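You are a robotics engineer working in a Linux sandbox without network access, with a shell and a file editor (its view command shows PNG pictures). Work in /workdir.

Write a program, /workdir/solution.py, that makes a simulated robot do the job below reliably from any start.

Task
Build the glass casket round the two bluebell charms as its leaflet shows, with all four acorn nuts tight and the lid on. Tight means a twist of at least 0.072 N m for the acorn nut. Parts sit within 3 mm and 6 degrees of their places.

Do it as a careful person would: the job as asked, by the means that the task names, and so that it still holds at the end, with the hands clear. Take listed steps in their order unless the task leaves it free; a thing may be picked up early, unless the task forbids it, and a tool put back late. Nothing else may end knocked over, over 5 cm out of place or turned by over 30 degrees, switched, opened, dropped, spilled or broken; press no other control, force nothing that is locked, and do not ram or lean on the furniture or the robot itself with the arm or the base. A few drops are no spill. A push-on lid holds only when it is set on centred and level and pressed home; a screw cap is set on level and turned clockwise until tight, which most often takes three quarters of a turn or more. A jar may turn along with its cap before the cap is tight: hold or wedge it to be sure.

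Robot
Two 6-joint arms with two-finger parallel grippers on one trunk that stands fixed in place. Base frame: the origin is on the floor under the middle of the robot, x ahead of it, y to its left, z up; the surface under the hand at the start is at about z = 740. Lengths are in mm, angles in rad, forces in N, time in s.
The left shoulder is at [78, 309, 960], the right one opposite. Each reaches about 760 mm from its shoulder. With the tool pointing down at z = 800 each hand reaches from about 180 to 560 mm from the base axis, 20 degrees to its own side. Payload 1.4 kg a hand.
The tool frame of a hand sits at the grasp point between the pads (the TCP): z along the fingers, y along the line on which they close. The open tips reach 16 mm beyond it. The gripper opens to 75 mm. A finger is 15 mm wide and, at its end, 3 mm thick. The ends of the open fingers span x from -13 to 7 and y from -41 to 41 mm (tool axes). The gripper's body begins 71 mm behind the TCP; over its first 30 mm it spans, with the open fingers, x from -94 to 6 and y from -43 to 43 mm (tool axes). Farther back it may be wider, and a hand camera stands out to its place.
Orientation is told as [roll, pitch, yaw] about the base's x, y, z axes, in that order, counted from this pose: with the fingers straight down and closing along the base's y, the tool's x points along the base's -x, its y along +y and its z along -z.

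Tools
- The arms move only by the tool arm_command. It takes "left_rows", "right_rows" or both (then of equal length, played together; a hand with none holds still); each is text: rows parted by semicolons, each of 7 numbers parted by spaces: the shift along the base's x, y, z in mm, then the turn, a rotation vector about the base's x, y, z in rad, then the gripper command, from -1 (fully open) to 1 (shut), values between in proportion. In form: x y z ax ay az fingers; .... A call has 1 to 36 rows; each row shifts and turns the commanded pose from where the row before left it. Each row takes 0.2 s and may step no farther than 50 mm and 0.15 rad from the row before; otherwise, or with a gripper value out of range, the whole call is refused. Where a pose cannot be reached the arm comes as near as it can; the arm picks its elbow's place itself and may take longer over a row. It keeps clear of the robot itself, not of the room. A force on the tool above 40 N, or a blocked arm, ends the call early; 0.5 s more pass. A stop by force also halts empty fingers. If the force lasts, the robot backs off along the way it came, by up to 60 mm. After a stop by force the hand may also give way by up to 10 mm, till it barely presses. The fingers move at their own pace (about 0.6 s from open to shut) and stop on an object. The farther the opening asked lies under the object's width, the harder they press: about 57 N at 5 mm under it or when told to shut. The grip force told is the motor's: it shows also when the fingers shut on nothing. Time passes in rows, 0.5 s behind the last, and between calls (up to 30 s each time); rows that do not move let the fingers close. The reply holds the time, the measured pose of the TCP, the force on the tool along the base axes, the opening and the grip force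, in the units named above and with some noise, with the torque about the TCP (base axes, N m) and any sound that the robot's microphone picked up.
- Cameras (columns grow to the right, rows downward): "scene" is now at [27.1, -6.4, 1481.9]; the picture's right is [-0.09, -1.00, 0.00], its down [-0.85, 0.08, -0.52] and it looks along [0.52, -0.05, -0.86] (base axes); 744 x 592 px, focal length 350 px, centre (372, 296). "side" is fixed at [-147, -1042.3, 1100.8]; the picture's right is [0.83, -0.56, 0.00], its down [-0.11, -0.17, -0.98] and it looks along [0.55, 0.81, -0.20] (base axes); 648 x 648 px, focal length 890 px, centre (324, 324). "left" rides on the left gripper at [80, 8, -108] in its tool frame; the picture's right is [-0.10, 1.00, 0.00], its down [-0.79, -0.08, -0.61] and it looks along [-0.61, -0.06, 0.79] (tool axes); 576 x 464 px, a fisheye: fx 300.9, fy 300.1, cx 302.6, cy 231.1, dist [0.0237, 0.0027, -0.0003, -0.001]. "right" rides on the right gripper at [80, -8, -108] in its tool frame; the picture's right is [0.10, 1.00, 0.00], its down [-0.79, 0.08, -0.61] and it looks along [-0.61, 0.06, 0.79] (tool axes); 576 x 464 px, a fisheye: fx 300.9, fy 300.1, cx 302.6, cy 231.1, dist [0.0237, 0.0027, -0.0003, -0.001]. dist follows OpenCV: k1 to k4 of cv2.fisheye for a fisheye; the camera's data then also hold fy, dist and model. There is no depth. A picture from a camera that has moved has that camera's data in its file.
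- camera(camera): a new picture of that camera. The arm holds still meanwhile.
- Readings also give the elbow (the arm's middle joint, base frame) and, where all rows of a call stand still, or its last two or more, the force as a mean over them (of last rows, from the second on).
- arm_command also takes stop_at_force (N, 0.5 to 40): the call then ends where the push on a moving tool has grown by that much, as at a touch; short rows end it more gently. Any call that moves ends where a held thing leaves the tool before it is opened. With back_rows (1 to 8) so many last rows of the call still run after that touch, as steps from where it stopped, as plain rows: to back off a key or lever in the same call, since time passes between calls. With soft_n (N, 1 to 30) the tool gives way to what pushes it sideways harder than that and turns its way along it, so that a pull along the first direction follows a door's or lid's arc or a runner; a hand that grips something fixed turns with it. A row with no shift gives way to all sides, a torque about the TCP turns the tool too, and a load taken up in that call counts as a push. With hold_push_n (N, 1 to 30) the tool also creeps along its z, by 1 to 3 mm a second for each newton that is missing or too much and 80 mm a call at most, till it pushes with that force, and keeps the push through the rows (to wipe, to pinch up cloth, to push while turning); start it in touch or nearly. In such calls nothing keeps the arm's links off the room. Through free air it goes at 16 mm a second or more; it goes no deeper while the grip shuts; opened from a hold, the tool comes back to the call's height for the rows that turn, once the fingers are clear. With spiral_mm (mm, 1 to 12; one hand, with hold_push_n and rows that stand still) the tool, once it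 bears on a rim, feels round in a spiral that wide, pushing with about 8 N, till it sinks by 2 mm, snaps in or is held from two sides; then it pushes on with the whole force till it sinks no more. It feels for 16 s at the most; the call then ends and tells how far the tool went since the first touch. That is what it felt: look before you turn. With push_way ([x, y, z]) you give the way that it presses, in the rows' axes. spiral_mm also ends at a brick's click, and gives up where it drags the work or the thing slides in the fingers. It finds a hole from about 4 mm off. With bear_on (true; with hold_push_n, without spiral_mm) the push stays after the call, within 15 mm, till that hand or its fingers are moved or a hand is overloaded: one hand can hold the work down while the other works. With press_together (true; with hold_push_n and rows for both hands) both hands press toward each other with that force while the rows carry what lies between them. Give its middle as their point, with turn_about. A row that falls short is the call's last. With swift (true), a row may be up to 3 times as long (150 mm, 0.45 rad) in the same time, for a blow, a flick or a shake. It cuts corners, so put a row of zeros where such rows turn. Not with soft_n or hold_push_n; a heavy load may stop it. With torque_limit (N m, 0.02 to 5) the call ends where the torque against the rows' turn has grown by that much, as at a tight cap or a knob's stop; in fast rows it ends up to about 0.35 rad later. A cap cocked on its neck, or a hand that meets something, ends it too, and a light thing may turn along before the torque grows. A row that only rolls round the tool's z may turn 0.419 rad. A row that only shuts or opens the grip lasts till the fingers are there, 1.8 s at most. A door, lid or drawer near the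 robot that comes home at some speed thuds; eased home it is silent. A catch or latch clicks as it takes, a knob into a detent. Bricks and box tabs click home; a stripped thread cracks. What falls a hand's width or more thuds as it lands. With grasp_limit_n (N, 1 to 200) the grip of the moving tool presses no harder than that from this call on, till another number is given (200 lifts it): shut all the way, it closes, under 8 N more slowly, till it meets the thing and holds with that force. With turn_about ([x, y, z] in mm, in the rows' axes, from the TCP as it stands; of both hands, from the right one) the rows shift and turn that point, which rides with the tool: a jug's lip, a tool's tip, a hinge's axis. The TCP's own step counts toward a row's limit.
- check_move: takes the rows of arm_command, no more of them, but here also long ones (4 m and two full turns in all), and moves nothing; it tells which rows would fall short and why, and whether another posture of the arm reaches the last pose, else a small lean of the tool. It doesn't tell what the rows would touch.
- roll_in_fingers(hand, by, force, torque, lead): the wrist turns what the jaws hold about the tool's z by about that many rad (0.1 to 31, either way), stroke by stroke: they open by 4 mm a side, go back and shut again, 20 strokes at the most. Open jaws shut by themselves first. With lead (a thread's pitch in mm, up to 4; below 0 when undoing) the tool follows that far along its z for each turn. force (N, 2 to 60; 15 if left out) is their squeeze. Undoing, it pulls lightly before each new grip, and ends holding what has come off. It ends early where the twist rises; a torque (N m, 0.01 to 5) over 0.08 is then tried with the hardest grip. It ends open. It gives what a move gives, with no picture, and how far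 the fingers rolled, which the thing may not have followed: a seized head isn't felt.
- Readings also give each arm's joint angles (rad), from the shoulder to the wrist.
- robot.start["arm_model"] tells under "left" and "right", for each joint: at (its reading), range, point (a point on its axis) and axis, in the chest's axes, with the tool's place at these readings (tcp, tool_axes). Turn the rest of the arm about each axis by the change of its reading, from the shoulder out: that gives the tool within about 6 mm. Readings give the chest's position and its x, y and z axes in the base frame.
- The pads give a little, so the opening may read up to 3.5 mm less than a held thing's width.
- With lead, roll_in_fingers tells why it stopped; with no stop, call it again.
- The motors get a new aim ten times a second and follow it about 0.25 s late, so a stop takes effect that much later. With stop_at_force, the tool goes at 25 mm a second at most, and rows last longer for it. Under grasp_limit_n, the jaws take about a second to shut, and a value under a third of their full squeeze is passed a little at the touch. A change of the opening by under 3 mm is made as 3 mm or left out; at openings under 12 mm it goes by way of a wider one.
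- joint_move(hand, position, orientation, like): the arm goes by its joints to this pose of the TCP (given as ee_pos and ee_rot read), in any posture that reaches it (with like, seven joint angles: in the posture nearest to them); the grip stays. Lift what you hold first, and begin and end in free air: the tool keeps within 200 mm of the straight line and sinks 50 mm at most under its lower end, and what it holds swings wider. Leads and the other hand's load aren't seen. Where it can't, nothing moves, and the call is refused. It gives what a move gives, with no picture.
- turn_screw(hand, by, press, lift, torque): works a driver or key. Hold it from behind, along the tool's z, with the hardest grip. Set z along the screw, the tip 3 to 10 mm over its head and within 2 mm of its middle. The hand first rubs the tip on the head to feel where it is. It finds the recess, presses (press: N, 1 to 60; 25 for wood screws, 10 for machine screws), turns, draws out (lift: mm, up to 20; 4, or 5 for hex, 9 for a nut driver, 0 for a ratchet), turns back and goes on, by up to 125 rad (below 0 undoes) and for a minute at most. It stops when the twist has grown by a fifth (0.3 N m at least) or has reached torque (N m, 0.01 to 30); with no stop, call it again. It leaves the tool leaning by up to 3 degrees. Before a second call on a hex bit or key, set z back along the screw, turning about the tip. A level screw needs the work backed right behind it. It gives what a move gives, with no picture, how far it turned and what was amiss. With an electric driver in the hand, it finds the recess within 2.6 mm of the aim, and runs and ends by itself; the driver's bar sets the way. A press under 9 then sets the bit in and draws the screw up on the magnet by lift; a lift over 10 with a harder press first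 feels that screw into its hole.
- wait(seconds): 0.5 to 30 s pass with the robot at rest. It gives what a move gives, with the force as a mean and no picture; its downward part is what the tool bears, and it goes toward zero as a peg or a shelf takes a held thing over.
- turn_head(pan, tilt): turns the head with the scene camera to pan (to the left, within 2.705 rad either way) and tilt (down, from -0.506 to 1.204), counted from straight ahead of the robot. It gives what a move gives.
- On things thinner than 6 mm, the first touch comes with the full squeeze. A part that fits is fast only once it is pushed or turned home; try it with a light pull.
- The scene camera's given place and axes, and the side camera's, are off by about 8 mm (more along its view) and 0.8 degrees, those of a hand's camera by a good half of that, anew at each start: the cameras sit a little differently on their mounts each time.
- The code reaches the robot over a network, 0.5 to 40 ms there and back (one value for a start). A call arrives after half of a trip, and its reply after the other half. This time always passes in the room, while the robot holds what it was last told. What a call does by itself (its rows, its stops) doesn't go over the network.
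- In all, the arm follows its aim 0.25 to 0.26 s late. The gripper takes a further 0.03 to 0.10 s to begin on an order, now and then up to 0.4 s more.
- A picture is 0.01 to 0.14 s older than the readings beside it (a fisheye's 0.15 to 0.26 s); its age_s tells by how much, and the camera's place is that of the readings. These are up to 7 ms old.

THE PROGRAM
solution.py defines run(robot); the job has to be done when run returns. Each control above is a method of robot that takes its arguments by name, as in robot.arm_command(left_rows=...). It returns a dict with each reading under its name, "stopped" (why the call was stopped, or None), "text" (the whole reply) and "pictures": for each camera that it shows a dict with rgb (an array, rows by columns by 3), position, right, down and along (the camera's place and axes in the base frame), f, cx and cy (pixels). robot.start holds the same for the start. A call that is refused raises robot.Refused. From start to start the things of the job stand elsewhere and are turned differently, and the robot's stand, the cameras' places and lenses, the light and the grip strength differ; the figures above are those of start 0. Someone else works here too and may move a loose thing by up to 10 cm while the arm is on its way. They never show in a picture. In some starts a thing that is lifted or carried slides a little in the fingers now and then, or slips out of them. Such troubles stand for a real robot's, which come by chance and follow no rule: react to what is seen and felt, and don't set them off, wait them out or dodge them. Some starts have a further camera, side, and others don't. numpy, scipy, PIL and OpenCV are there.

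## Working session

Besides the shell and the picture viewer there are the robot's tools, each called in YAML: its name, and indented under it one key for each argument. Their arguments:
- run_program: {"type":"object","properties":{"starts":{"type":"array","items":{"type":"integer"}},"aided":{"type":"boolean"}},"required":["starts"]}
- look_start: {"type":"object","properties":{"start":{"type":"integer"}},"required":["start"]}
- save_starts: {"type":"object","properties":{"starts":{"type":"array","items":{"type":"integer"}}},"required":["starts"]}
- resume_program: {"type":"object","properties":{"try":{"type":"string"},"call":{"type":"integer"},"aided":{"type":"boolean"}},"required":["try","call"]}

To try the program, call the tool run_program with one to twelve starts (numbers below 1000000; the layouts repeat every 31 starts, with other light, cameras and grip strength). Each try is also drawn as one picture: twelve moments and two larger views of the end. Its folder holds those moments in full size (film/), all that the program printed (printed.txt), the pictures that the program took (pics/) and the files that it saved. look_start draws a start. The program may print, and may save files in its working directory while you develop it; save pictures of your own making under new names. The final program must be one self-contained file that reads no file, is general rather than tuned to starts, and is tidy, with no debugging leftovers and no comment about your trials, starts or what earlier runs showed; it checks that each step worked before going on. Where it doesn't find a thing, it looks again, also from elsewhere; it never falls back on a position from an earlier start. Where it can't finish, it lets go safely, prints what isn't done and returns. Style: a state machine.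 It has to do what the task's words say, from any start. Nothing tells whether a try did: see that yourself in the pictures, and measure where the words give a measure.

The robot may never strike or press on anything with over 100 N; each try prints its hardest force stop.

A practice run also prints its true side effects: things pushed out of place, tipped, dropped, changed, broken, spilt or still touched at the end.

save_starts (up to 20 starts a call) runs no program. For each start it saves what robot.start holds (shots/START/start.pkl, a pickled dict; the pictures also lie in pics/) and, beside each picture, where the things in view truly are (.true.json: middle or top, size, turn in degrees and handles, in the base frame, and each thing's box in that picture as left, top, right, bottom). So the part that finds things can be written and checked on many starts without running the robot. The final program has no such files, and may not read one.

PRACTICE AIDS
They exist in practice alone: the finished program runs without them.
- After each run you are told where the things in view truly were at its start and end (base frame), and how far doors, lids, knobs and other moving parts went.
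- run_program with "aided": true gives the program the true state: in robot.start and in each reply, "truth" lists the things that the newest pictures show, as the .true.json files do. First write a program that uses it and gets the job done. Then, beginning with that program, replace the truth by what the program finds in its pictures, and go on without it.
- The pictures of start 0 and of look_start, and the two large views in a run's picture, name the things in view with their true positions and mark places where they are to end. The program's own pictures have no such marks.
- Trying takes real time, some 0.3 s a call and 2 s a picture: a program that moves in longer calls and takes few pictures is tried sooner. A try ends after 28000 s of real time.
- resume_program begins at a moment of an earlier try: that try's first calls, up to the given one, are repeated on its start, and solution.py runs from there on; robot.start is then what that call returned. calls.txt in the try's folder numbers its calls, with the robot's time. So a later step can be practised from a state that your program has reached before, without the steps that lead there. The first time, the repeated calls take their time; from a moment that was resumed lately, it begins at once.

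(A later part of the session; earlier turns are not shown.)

```bash
cd /workdir && wc -l src/*.py && cat src/d_arm.py src/e_scene.py
```

```text
   180 src/a_geometry.py
   309 src/b_vision.py
   189 src/c_shapes.py
   282 src/d_arm.py
   259 src/e_scene.py
   176 src/f_chart.py
   107 src/f_sight.py
   109 src/f_small.py
   206 src/g_handling.py
   212 src/g_survey.py
   276 src/h_worker.py
   170 src/i_reach.py
   214 src/j_nuts.py
   304 src/k_builder.py
  2993 total


# ---------------------------------------------------------------- one arm

# Joint zeros, give under gravity, play (shoulder turn, two wrist joints), and the tool's seat.
ERROR_SPREAD = np.r_[np.r_[[2.5] * 6, 0.15, 0.15, 0.6, 0.6, 0.1, 0.1, 0.1] * DEG, [0.8] * 3, [0.25 * DEG] * 3]
ERROR_GUESS = np.r_[np.r_[[0] * 6, 0.08, 0.08, 0.1, 0.1, -0.15, 0, 0] * DEG, [0] * 6]
PLAY = 0.15 * DEG


def error_basis(side, q, slack):
    """Matrix that turns the error parameters into link angles minus motor angles."""
    torque = gravity_torques(side, q)
    basis = np.c_[np.eye(6), np.diag(torque - (0, 10, 4.8, 0, 0, 0))[:, 1:5], np.zeros((6, 3))]
    basis[0, 10] = slack
    basis[3, 11], basis[4, 12] = np.tanh(torque[3:5] / 0.04)
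    return basis


class Arm:
    """Moves a hand to true poses. `aim` is the commanded pose in the motors' own reckoning."""

    def __init__(self, rig, name):
        self.rig, self.name, self.side = rig, name, 1 if name == "left" else -1
        self.errors = ERROR_GUESS.copy()
        self.mount = nominal_mount(self.side)
        self.q, self.slack, self.grip = None, 0.0, -1.0
        self.note(rig.robot.start)
        self.aim, self.aim_known = self.reading, False

    def note(self, reply):
        roll, pitch, yaw = reply[self.name + "_ee_rot"]
        self.reading = pose(rz(yaw) @ ry(pitch) @ rx(roll) @ DOWN, reply[self.name + "_ee_pos"])
        q = inverse(self.side, self.reading)[0]
        if self.q is not None:
            self.slack = np.clip(self.slack + (q[0] - self.q[0]) / PLAY, -1, 1)
        self.q, self.gap = q, reply[self.name + "_finger_gap"]
        self.force = np.array(reply[self.name + "_force"])

    def links(self, q, slack=0.0):
        return q + error_basis(self.side, q, slack) @ self.errors[:-6]

    def true(self, q, slack=0.0):
        return forward(self.side, self.links(q, slack)) @ twist(self.errors[-6:])

    @property
    def pose(self):
        return self.true(self.q, self.slack)

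    def motors(self, T):
        links = inverse(self.side, T @ inv(twist(self.errors[-6:])))[0]
        q = links - self.errors[:6]
        return q + links - self.links(q)

    def spare(self, T):
        """Reach to spare at a pose, in mm; it is negative, too, near the end of a joint's range."""
        links, reach = inverse(self.side, T)
        q = links - self.errors[:6]
        room = min((q - JOINT_LOW).min(), (JOINT_HIGH - q).min()) - 0.06
        extension = norm(FOREARM) * np.cos(q[2] - np.arctan2(FOREARM[2], FOREARM[0]))
        motor_reach = UPPER_ARM + norm(FOREARM) - np.sqrt(UPPER_ARM ** 2 + FOREARM @ FOREARM + 2 * UPPER_ARM * extension)
        return min(reach, motor_reach, 1000 * room)

    def azimuth(self, p):
        d = np.asarray(p)[:2] - shoulder(self.side)[:2]
        return np.arctan2(d[1], d[0])

    def distance(self, p):
        return norm(np.asarray(p)[:2] - shoulder(self.side)[:2])

    def rows(self, aims, hold):
        rows = []
        for aim in aims:
            rows.append(" ".join("%.5f" % v for v in (*between(self.aim, aim), self.grip)))
            self.aim = aim
        return rows + ["0 0 0 0 0 0 %.5f" % self.grip] * hold

    def send(self, aims, hold=2, **options):
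        """Plays a row for each aim. Returns why the robot stopped early, or None."""
        rows = self.rows(aims, hold)
        for i in range(0, len(rows), 36):
            reply = self.rig.call("arm_command", **{self.name + "_rows": ";".join(rows[i:i + 36])}, **options)
            if reply["stopped"]:
                break
        if reply["stopped"]:
            self.lose_aim()
        return reply["stopped"]

    def lose_aim(self):
        self.aim, self.aim_known = self.reading, False

    def regain_aim(self):
        """In free air, sets the commanded pose to a known one."""
        if self.aim_known:
            return
        R = self.reading[:3, :3] @ DOWN
        angles = [np.arctan2(R[2, 1], R[2, 2]), -np.arcsin(R[2, 0]), np.arctan2(R[1, 0], R[0, 0])]
        aim = self.reading
        try:
            self.rig.call("joint_move", hand=self.name, position=aim[:3, 3].tolist(),
                          orientation=[float(a) for a in angles], like=np.insert(self.q, 2, 0).tolist())
            self.aim, self.aim_known = aim, True
        except self.rig.robot.Refused:
            self.lose_aim()

    def swing(self, goals, pace=36.0, hold=2):
        """Goes through the poses by the joints."""
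        aims, q0 = [], inverse(self.side, self.aim)[0]
        for goal in goals:
            q1 = self.motors(goal)
            way = [forward(self.side, q0 + (q1 - q0) * u) for u in np.linspace(0, 1, 7)]
            steps = np.array([between(a, b) for a, b in zip(way, way[1:])]) * 6
            length = max(norm(steps[:, :3], axis=1).max(), norm(steps[:, 3:], axis=1).max() * 290)
            aims += [forward(self.side, q0 + (q1 - q0) * u) for u in eased(length, pace)]
            q0 = q1
        stopped = self.send(aims, hold)
        lag = between(self.aim, self.reading)
        if norm(lag[:3]) > 11 or norm(lag[3:]) > 2.5 * DEG:
            self.lose_aim()
        return stopped

    def glide(self, goal, pace=12.0, hold=2, start=None, **options):
        """Moves the aim along a straight line by as much as lies between `start` (the hand) and the goal."""
        start = self.pose if start is None else start
        step = between(start, goal)
        first, aims = forward(self.side, self.motors(start)), []
        for u in eased(max(norm(step[:3]), norm(step[3:]) * 200), pace):
            there = forward(self.side, self.motors(moved(start, step * u)))
            aims.append(pose(there[:3, :3] @ first[:3, :3].T @ self.aim[:3, :3],
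                             self.aim[:3, 3] + there[:3, 3] - first[:3, 3]))
        return self.send(aims, hold, **options)

    def nudge(self, move, **options):
        return self.glide(shift(*move) @ self.pose, **options)

    def rise(self, height, pace=10.0):
        """Lifts the hand straight up, as far as the arm reaches."""
        goal = self.within_reach(shift(z=height) @ self.pose)
        for _ in range(3):
            if goal[2, 3] - self.pose[2, 3] < 3:
                break
            self.glide(shift(z=max(self.push, -5) + 5) @ goal, pace, hold=1)

    def settle(self, goal, within=(1.0, 1.0, 2.0), turn=0.6 * DEG, tries=6, axes=np.eye(3)):
        """Corrects the hand's place until it is within the bounds along the given axes."""
        for _ in range(tries):
            now = self.pose
            miss = (goal[:3, 3] - now[:3, 3]) @ axes
            if (abs(miss) < within).all() and norm(log(goal[:3, :3] @ now[:3, :3].T)) < turn:
                return True
            miss *= abs(miss) > 0.5 * np.array(within)
            if self.glide(pose(goal[:3, :3], now[:3, 3] + axes @ miss), hold=1):
                break
        return False

    def open_to(self, gap):
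        self.grip = float(np.clip(1 - gap / 37.5, -1, 1))
        self.send([], hold=2)

    @property
    def push(self):
        """How far the aim lies below the hand: some mm in free air, and about 1 more for each newton."""
        return self.reading[2, 3] - self.aim[2, 3]

    def relax(self, push=0.0):
        if self.aim_known and self.push > push + 1:
            self.send([shift(z=self.push - push) @ self.aim], hold=0)

    def shut(self, force):
        self.grip = 1.0
        self.send([], hold=2, grasp_limit_n=force)
        return self.gap

    def look(self):
        view = View(self.rig.robot.camera(camera=self.name)["pictures"][self.name])
        view.arm, view.q, view.slack, view.gap = self, self.q, self.slack, self.gap
        view.pose = self.pose @ self.mount
        for solid in gripper_solids(self.gap):
            view.hide(apply(inv(self.mount), solid))
        if self.gap > 70:
            self.open_view = copy.copy(view)
        return view

    def find_mount(self, views):
        """Finds the camera's true seat from the open fingers in its pictures."""
        shape, nominal = open_gripper_shape(self.side), nominal_mount(self.side)
        spread, bare = (6, 6, 6, 0.01, 0.01, 0.01), [View(view.picture) for view in views]
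        for view in bare:
            view.pose = nominal
        guesses = [shift(*nominal[:3, 2] * z) for z in range(-15, 16, 3)]
        seat = best(refine([view], shape, guess, spread, prior=np.eye(4))
                    for view in bare[:3] for guess in slide(view, shape, guesses, 20)[:3])
        seat = refine(bare, shape, seat.pose, spread, 3, np.eye(4))
        self.mount = inv(seat.pose) @ nominal
        return seat.score


def eased(length, pace):
    """Fractions of a way, in steps no longer than `pace`, with a gentle start and end."""
    count = int(np.ceil(length / pace + 1e-9))
    if count < 3:
        return np.arange(1, count + 1) / count
    steps = np.r_[0.4, np.ones(count), 0.6, 0.25]
    return np.cumsum(steps) / steps.sum()


# ---------------------------------------------------------------- both arms and their calibration

class Rig:
    """The robot. Sightings of parts that rest on the table tell how far its arms are from their readings."""

    def __init__(self, robot):
        self.robot, self.scene = robot, Scene()
        self.arms = [Hand(self, "left"), Hand(self, "right")]
        self.left, self.right = self.arms
        self.anchors, self.levels, self.sightings, self.calibrated = [], [], [], False
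        self.covariance = np.diag(np.tile(ERROR_SPREAD, 2) ** 2)

    def call(self, control, **arguments):
        self.reply = getattr(self.robot, control)(**arguments)
        for arm in self.arms:
            arm.note(self.reply)
        return self.reply

    def other(self, arm):
        return self.arms[arm is self.left]

    def _misfit(self, arm, q, slack, seen, anchor):
        """Where a part was seen relative to its anchor, and how that changes with the parameters."""
        n = len(ERROR_SPREAD)
        basis = error_basis(arm.side, q, slack)
        end, points, axes = chain(arm.side, q + basis @ arm.errors[:-6])
        tool = end @ twist(arm.errors[-6:])
        T, W = tool @ arm.mount @ seen, flat(*self.anchors[anchor])
        p, R = T[:3, 3], tool[:3, :3]
        J, i, k = np.zeros((6, 2 * n + 4 * len(self.anchors))), n * self.arms.index(arm), 2 * n + 4 * anchor
        J[:, i:i + n - 6] = np.c_[np.cross(axes, p - points), axes].T @ basis
        J[:3, i + n - 6:i + n - 3] = J[3:, i + n - 3:i + n] = R
        J[:3, i + n - 3:i + n] = np.cross(R.T, p - tool[:3, 3]).T
        J[0, k] = J[1, k + 1] = J[2, k + 2] = J[5, k + 3] = -1
        return between(W, T), J

    def learn(self, view, fit, level, anchor=None):
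        """Takes in a sighting of a part lying at that level. Returns its anchor: a new one if it has moved."""
        noise = np.linalg.inv(fit.information + np.diag([0.1] * 3 + [1e3] * 3))
        noise = 3 * noise + np.diag([0.45] * 3 + [0.07 * DEG] * 3) ** 2
        sighting = (view.arm, view.q, view.slack, inv(view.pose) @ fit.pose)
        if anchor is not None:
            miss, J = self._misfit(*sighting, anchor)
            if miss @ np.linalg.solve(J @ self.covariance @ J.T + noise, miss) > 90:
                anchor = None
        if anchor is None:
            anchor = len(self.anchors)
            self.anchors.append(np.array([*fit.pose[:2, 3], level, heading(fit.pose)]))
            self.levels.append(level)
        self.sightings.append((*sighting, anchor, np.linalg.inv(noise)))
        self._solve()
        view.pose = view.arm.true(view.q, view.slack) @ view.arm.mount
        fit.pose = view.pose @ sighting[3]
        return anchor

    def _solve(self):
        n = len(ERROR_SPREAD)
        prior = np.r_[np.tile(ERROR_SPREAD, 2), np.tile([300, 300, 0.5, 3], len(self.anchors))] ** -2.0
        for _ in range(12):
            H, g = np.diag(prior), np.zeros(len(prior))
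            g[:2 * n] = prior[:2 * n] * np.concatenate([arm.errors - ERROR_GUESS for arm in self.arms])
            g[2 * n + 2::4] = prior[2 * n + 2::4] * (np.array(self.anchors)[:, 2] - self.levels)
            for *sighting, weight in self.sightings:
                miss, J = self._misfit(*sighting)
                used = np.flatnonzero(J.any(0))
                JW = J[:, used].T @ weight / np.sqrt(1 + miss @ weight @ miss / 12)
                H[np.ix_(used, used)] += JW @ J[:, used]
                g[used] += JW @ miss
            self.covariance = np.linalg.inv(H)
            step = -self.covariance @ g
            for arm, change in zip(self.arms, step[:2 * n].reshape(2, n)):
                arm.errors += change
            for anchor, change in zip(self.anchors, step[2 * n:].reshape(-1, 4)):
                anchor += change
            if -step @ g < 0.3:
                break


# ---------------------------------------------------------------- what is on the table

def centred(x, y, low, high):
    return (-x, -y, low), (x, y, high)


def patch(x, y, z, pitch=12.0):
    return [(a, b, z) for a in np.linspace(-x, x, int(2 * x / pitch) + 2) for b in np.linspace(-y, y, int(2 * y / pitch) + 2)]


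def frame(x, y, z, pitch=10.0):
    return [p for p in patch(x, y, z, pitch) if abs(p[0]) == x or abs(p[1]) == y]


def pane_shape(half):
    shape = Shape()
    add_pane(shape, half)
    return shape


SHAPES = {"base": base_shape(), "rim": rim_shape(), "lid": lid_shape(), "cushion": cushion_shape(),
          "disc": disc_shape(), "bail": add_bail(Shape()), "charm": add_bail(disc_shape()),
          "nut": nut_shape(), "walled base": base_shape((0, 1, 2, 10, 11)), "rack": rack_shape((0, 0, 0, 0)),
          "nut board": Convex(np.array(frame(135, 35, 0) + frame(135, 35, BOARD))),
          "long pane": pane_shape(54), "short pane": pane_shape(34)}
SOLIDS = {
    "base": [centred(65, 45, 0, FLOOR)] + [((x - 6, y - 6, 0), (x + 6, y + 6, POST_TOP)) for x, y in STUDS]
    + [((x - 2, y - 2, 0), (x + 2, y + 2, STUD_TOP)) for x, y in STUDS],
    "rim": [((-64, y - 6.5, 0), (64, y + 6.5, RIM_THICK)) for y in (-37.5, 37.5)]
    + [((x - 6.5, -44, 0), (x + 6.5, 44, RIM_THICK)) for x in (-57.5, 57.5)],
    "lid": [centred(56, 36, 0, 10), centred(7, 7, 0, 26)],
    "cushion": [centred(49, 29, 0, 12)],
    "charm": [centred(16.5, 7, 0, 8), centred(7, 16.5, 0, 8), centred(13, 13, 0, 11), ((0, -5, 2), (35, 5, 7))],
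    "nut": [centred(6, 6, 0, 14), centred(3, 3, 0, 18)],
    "rack": [centred(65, 95, 0, BOARD)] + [((-29, y - 8, 0), (29, y + 8, 20)) for y in (-72, -24, 24, 72)],
    "long pane": [centred(54, 1.5, 0, PANE_HEIGHT)],
    "short pane": [centred(34, 1.5, 0, PANE_HEIGHT)],
    "rim board": [centred(70, 50, 0, BOARD)] + [((x - 4, -46, 0), (x + 4, 46, RIM_REST)) for x in (-36, 36)],
    "nut board": [centred(135, 35, 0, BOARD)],
    "bead board": [centred(85, 75, 0, BOARD), centred(62, 62, 0, 30), ((-70, -330, 0), (70, -110, 70)), ((-90, -520, 0), (90, -330, 140))],
    "leaflet": [((z * LEAFLET_LEAN - 3, -214, 0), (200, 214, z + 20)) for z in range(0, 260, 20)],
    "wall": [((15, -900, 0), (300, 900, 900))],
    "slab": [((-200, -445, 810), (155, 445, 890))],
}


class Thing:
    def __init__(self, kind, T):
        self.anchor, self.groove, self.parts, self.views, self.misses = None, None, {}, [], 0
        self.become(kind, T)

    def become(self, kind, T):
        self.kind, self.pose, self.solids, self.studied = kind, T, np.array(SOLIDS[kind], float), False

    @property
    def shape(self):
        if not self.parts:
            return SHAPES[self.kind]
        walled = any(part.kind == "rim" for part in self.parts)
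        shape = Shape().join(SHAPES["walled base" if walled else self.kind], np.eye(4))
        for part, seat in self.parts.items():
            shape.join(part.shape, seat, edges=part.kind == "rim" or self.kind == "rack")
        return shape

    def put(self, T):
        """Sets the pose of the thing and of the parts that it carries."""
        self.pose = T
        for part, seat in self.parts.items():
            part.pose = T @ seat

    @property
    def middle(self):
        return apply(self.pose, self.solids[0].mean(0))

    def corners(self):
        return apply(self.pose, box_corners(self.solids[:, 0].min(0), self.solids[:, 1].max(0)))

    def bodies(self, first=0):
        return [apply(self.pose, box_corners(low, high)) for low, high in self.solids[first:]]

    @property
    def place(self):
        return self.pose[:3, 3]

    def distance(self, points):
        """How far each point is outside the thing."""
        local = apply(inv(self.pose), points)[:, None]
        outside = np.maximum(self.solids[:, 0] - local, local - self.solids[:, 1])
        return (norm(np.maximum(outside, 0), axis=2) + np.minimum(outside.max(2), 0)).min(1)

    def skin(self, pitch=9.0):
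        """Points all over the thing's boxes, in its own frame."""
        grids = [itertools.product(*(np.linspace(a, b, int((b - a) / pitch) + 2) for a, b in zip(low, high)))
                 for low, high in self.solids]
        return np.array([point for grid in grids for point in grid])


class Scene:
    def __init__(self):
        self.things, self.outline = [], None

    def add(self, kind, T):
        self.things.append(Thing(kind, T))
        return self.things[-1]

    def all(self, *kinds):
        return [thing for thing in self.things if thing.kind in kinds]

    def one(self, kind):
        return self.all(kind)[0]

    def inside(self, points):
        """How far points are from the table's edge, inward."""
        return np.array([cv2.pointPolygonTest(self.outline, (float(p[0]), float(p[1])), True) for p in points])

    def free_around(self, points, ignore=()):
        """For points on the table, the distance to the nearest thing or edge."""
        points = np.c_[points[:, :2], np.full(len(points), TABLE + 4)]
        return np.min([self.inside(points)] + [thing.distance(points) for thing in self.things if thing not in ignore], axis=0)

    def clearance(self, points, ignore=(), table=True):
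        """The least distance of the points from the things and the table."""
        least = min(points[:, 2].min() - TABLE, 40) if table else 40
        for thing in self.things:
            if thing in ignore:
                continue
            corners = thing.corners()
            near = points[((points > corners.min(0) - least) & (points < corners.max(0) + least)).all(1)]
            if len(near):
                least = min(least, thing.distance(near).min())
            if least <= 0:
                break
        return least


# ---------------------------------------------------------------- moving among the things

SPARE = 18.0


class Hand(Arm):
    """An arm that knows the scene and what it holds."""

    def __init__(self, rig, name):
        super().__init__(rig, name)
        self.scene, self.held, self.hold, self.least_gap = rig.scene, None, None, 0.0
        self.parked = self.busy = False

    def send(self, aims, hold=2, **options):
        stopped = super().send(aims, hold, **options)
        if self.held is not None:
            self.held.put(self.pose @ self.hold)
            thing, slipped = self.held, "left the tool" in (stopped or "")
            if slipped:
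                super().send([], hold=4)
            if self.gap < self.least_gap:
                self.held = None
                thing.put(flat(*thing.place[:2], TABLE, heading(thing.pose)))
                raise Lost(thing, "slipped out of the fingers")
            if slipped:
                raise Lost(thing, "has shifted in the fingers")
        return stopped

    def points(self, gap=None):
        points = hand_points(self.gap if gap is None else gap)
        return points if self.held is None else np.vstack([points, apply(self.hold, self.held.skin())])

    def room(self, T, gap=None, ignore=(), table=True):
        return self.scene.clearance(placed(self.side, T, self.points(gap)), (*ignore, self.held), table)

    def way_room(self, poses):
        """The least clearance on the way that `swing` takes through the poses."""
        points, least = self.points(), 40
        joints = [inverse(self.side, T)[0] for T in poses]
        for q0, q1 in zip(joints, joints[1:]):
            for u in np.linspace(0, 1, int(abs(q1 - q0).max() / 0.04) + 3):
                T = forward(self.side, q0 + (q1 - q0) * u)
                least = min(least, self.scene.clearance(placed(self.side, T, points), [self.held]))
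                if least < 0:
                    return least
        return least

    def within_reach(self, T):
        """The pose, drawn toward the shoulder as far as it has to be."""
        inward = -np.r_[unit(T[:2, 3] - shoulder(self.side)[:2]), 0]
        for _ in range(30):
            q, spare = inverse(self.side, T)
            if spare > SPARE and q[3] < JOINT_HIGH[3] - 0.08:
                break
            T = shift(*4 * inward) @ T
        return T

    def raised(self, T, level, inward):
        rise = max(level - apply(T, self.points())[:, 2].min(), 0)
        back = unit(shoulder(self.side)[:2] - T[:2, 3]) * np.clip(self.distance(T[:3, 3]) - 280, 0, inward)
        return self.within_reach(shift(*back, rise) @ T) if rise or inward else T

    def travel(self, goal):
        """Goes to a pose, over the things where the direct way is not clear."""
        other = self.rig.other(self)
        if not other.parked and not other.busy:
            other.park()
        self.parked = False
        self._route(goal)

    def way_to(self, goal):
        start = self.pose
        if norm(between(start, goal)[:3]) < 60 and self.way_room([start, goal]) >= min(20, self.room(start), self.room(goal)) - 1.5:
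            return [goal]
        ways = []
        for level, inward in [(level, 0) for level in range(750, 961, 30)] + [(870, 80), (930, 80), (900, 160)]:
            aloft = [self.raised(T, level, inward) for T in (start, goal)]
            lack = max(20 - self.way_room(aloft), *(min(20, self.room(T)) - 1.5 - self.way_room([T, high])
                                                    for T, high in zip((start, goal), aloft)))
            ways.append((lack, aloft + [goal]))
            if lack <= 0:
                break
        return min(ways[::-1], key=lambda way: way[0])[1]

    def _route(self, goal):
        way = self.way_to(goal)
        if not self.aim_known and self.room(self.pose) < 12 and len(way) > 1:
            self.glide(way[0], pace=20, hold=0)
        if self.room(self.pose) >= 12:
            self.regain_aim()
        stopped = self.swing([T for T in way if T is goal or norm(between(self.pose, T)) > 3], pace=36 if self.held is None else 24)
        if stopped:
            raise Trouble("the %s arm was stopped: %s" % (self.name, stopped))

    def park(self):
        self._route(hand_pose((200, 500 * self.side, 1000), 0.95 * self.side))
        self.parked = True

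    def viewpoint(self, target, turn=0.0, tilt=0.0, lean=0.0, distance=90.0, aside=(15, 0)):
        """A clear pose within reach, near the one asked for, from which the camera sees the target."""
        for more_tilt, more_distance in sorted(itertools.product(np.arange(0, 0.9, 0.1), range(0, 160, 15)),
                                               key=lambda more: more[0] * 150 + more[1]):
            for less_turn in (1, 0.7, 0.4, 0):
                T = hand_pose((0, 0, 0), self.azimuth(target) + turn * less_turn, tilt + more_tilt, lean)
                T[:3, 3] = target - T[:3, :3] @ (*aside, distance + more_distance)
                if self.spare(T) > SPARE and self.distance(T[:3, 3]) > 170 and self.room(T) > 20:
                    return T
        raise Trouble("the %s hand finds no place to look from" % self.name)

    def overlook(self, target, turn):
        """A clear pose from which the camera looks down on a small thing, steeply and from near by. With its cost."""
        choices = []
        for pitch, roll, ahead, distance in itertools.product(
                np.arange(-0.3, 1.1, 0.1), np.sign(turn) * np.arange(0.4, 2, 0.3), (-30, 0, 40, 80), (55, 75, 100, 140, 190)):
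            R = rz(self.azimuth(target)) @ ry(-pitch) @ rz(roll) @ DOWN
            T = pose(R, target - R @ (ahead, 0, distance))
            line = target - apply(T, self.mount[:3, 3])
            slope = np.arccos(-unit(line)[2])
            cost = norm(line) + 150 * abs(slope - 0.45) + 20 * abs(roll - turn) + 30 * abs(pitch) + 0.2 * abs(ahead)
            choices.append((cost + 100 * (ahead < 0 and distance < 140), T))
        return next(((cost, T) for cost, T in sorted(choices, key=lambda choice: choice[0])
                     if self.spare(T) > SPARE and self.distance(T[:3, 3]) > 150 and self.room(T, 75) > 20), (np.inf, None))
```

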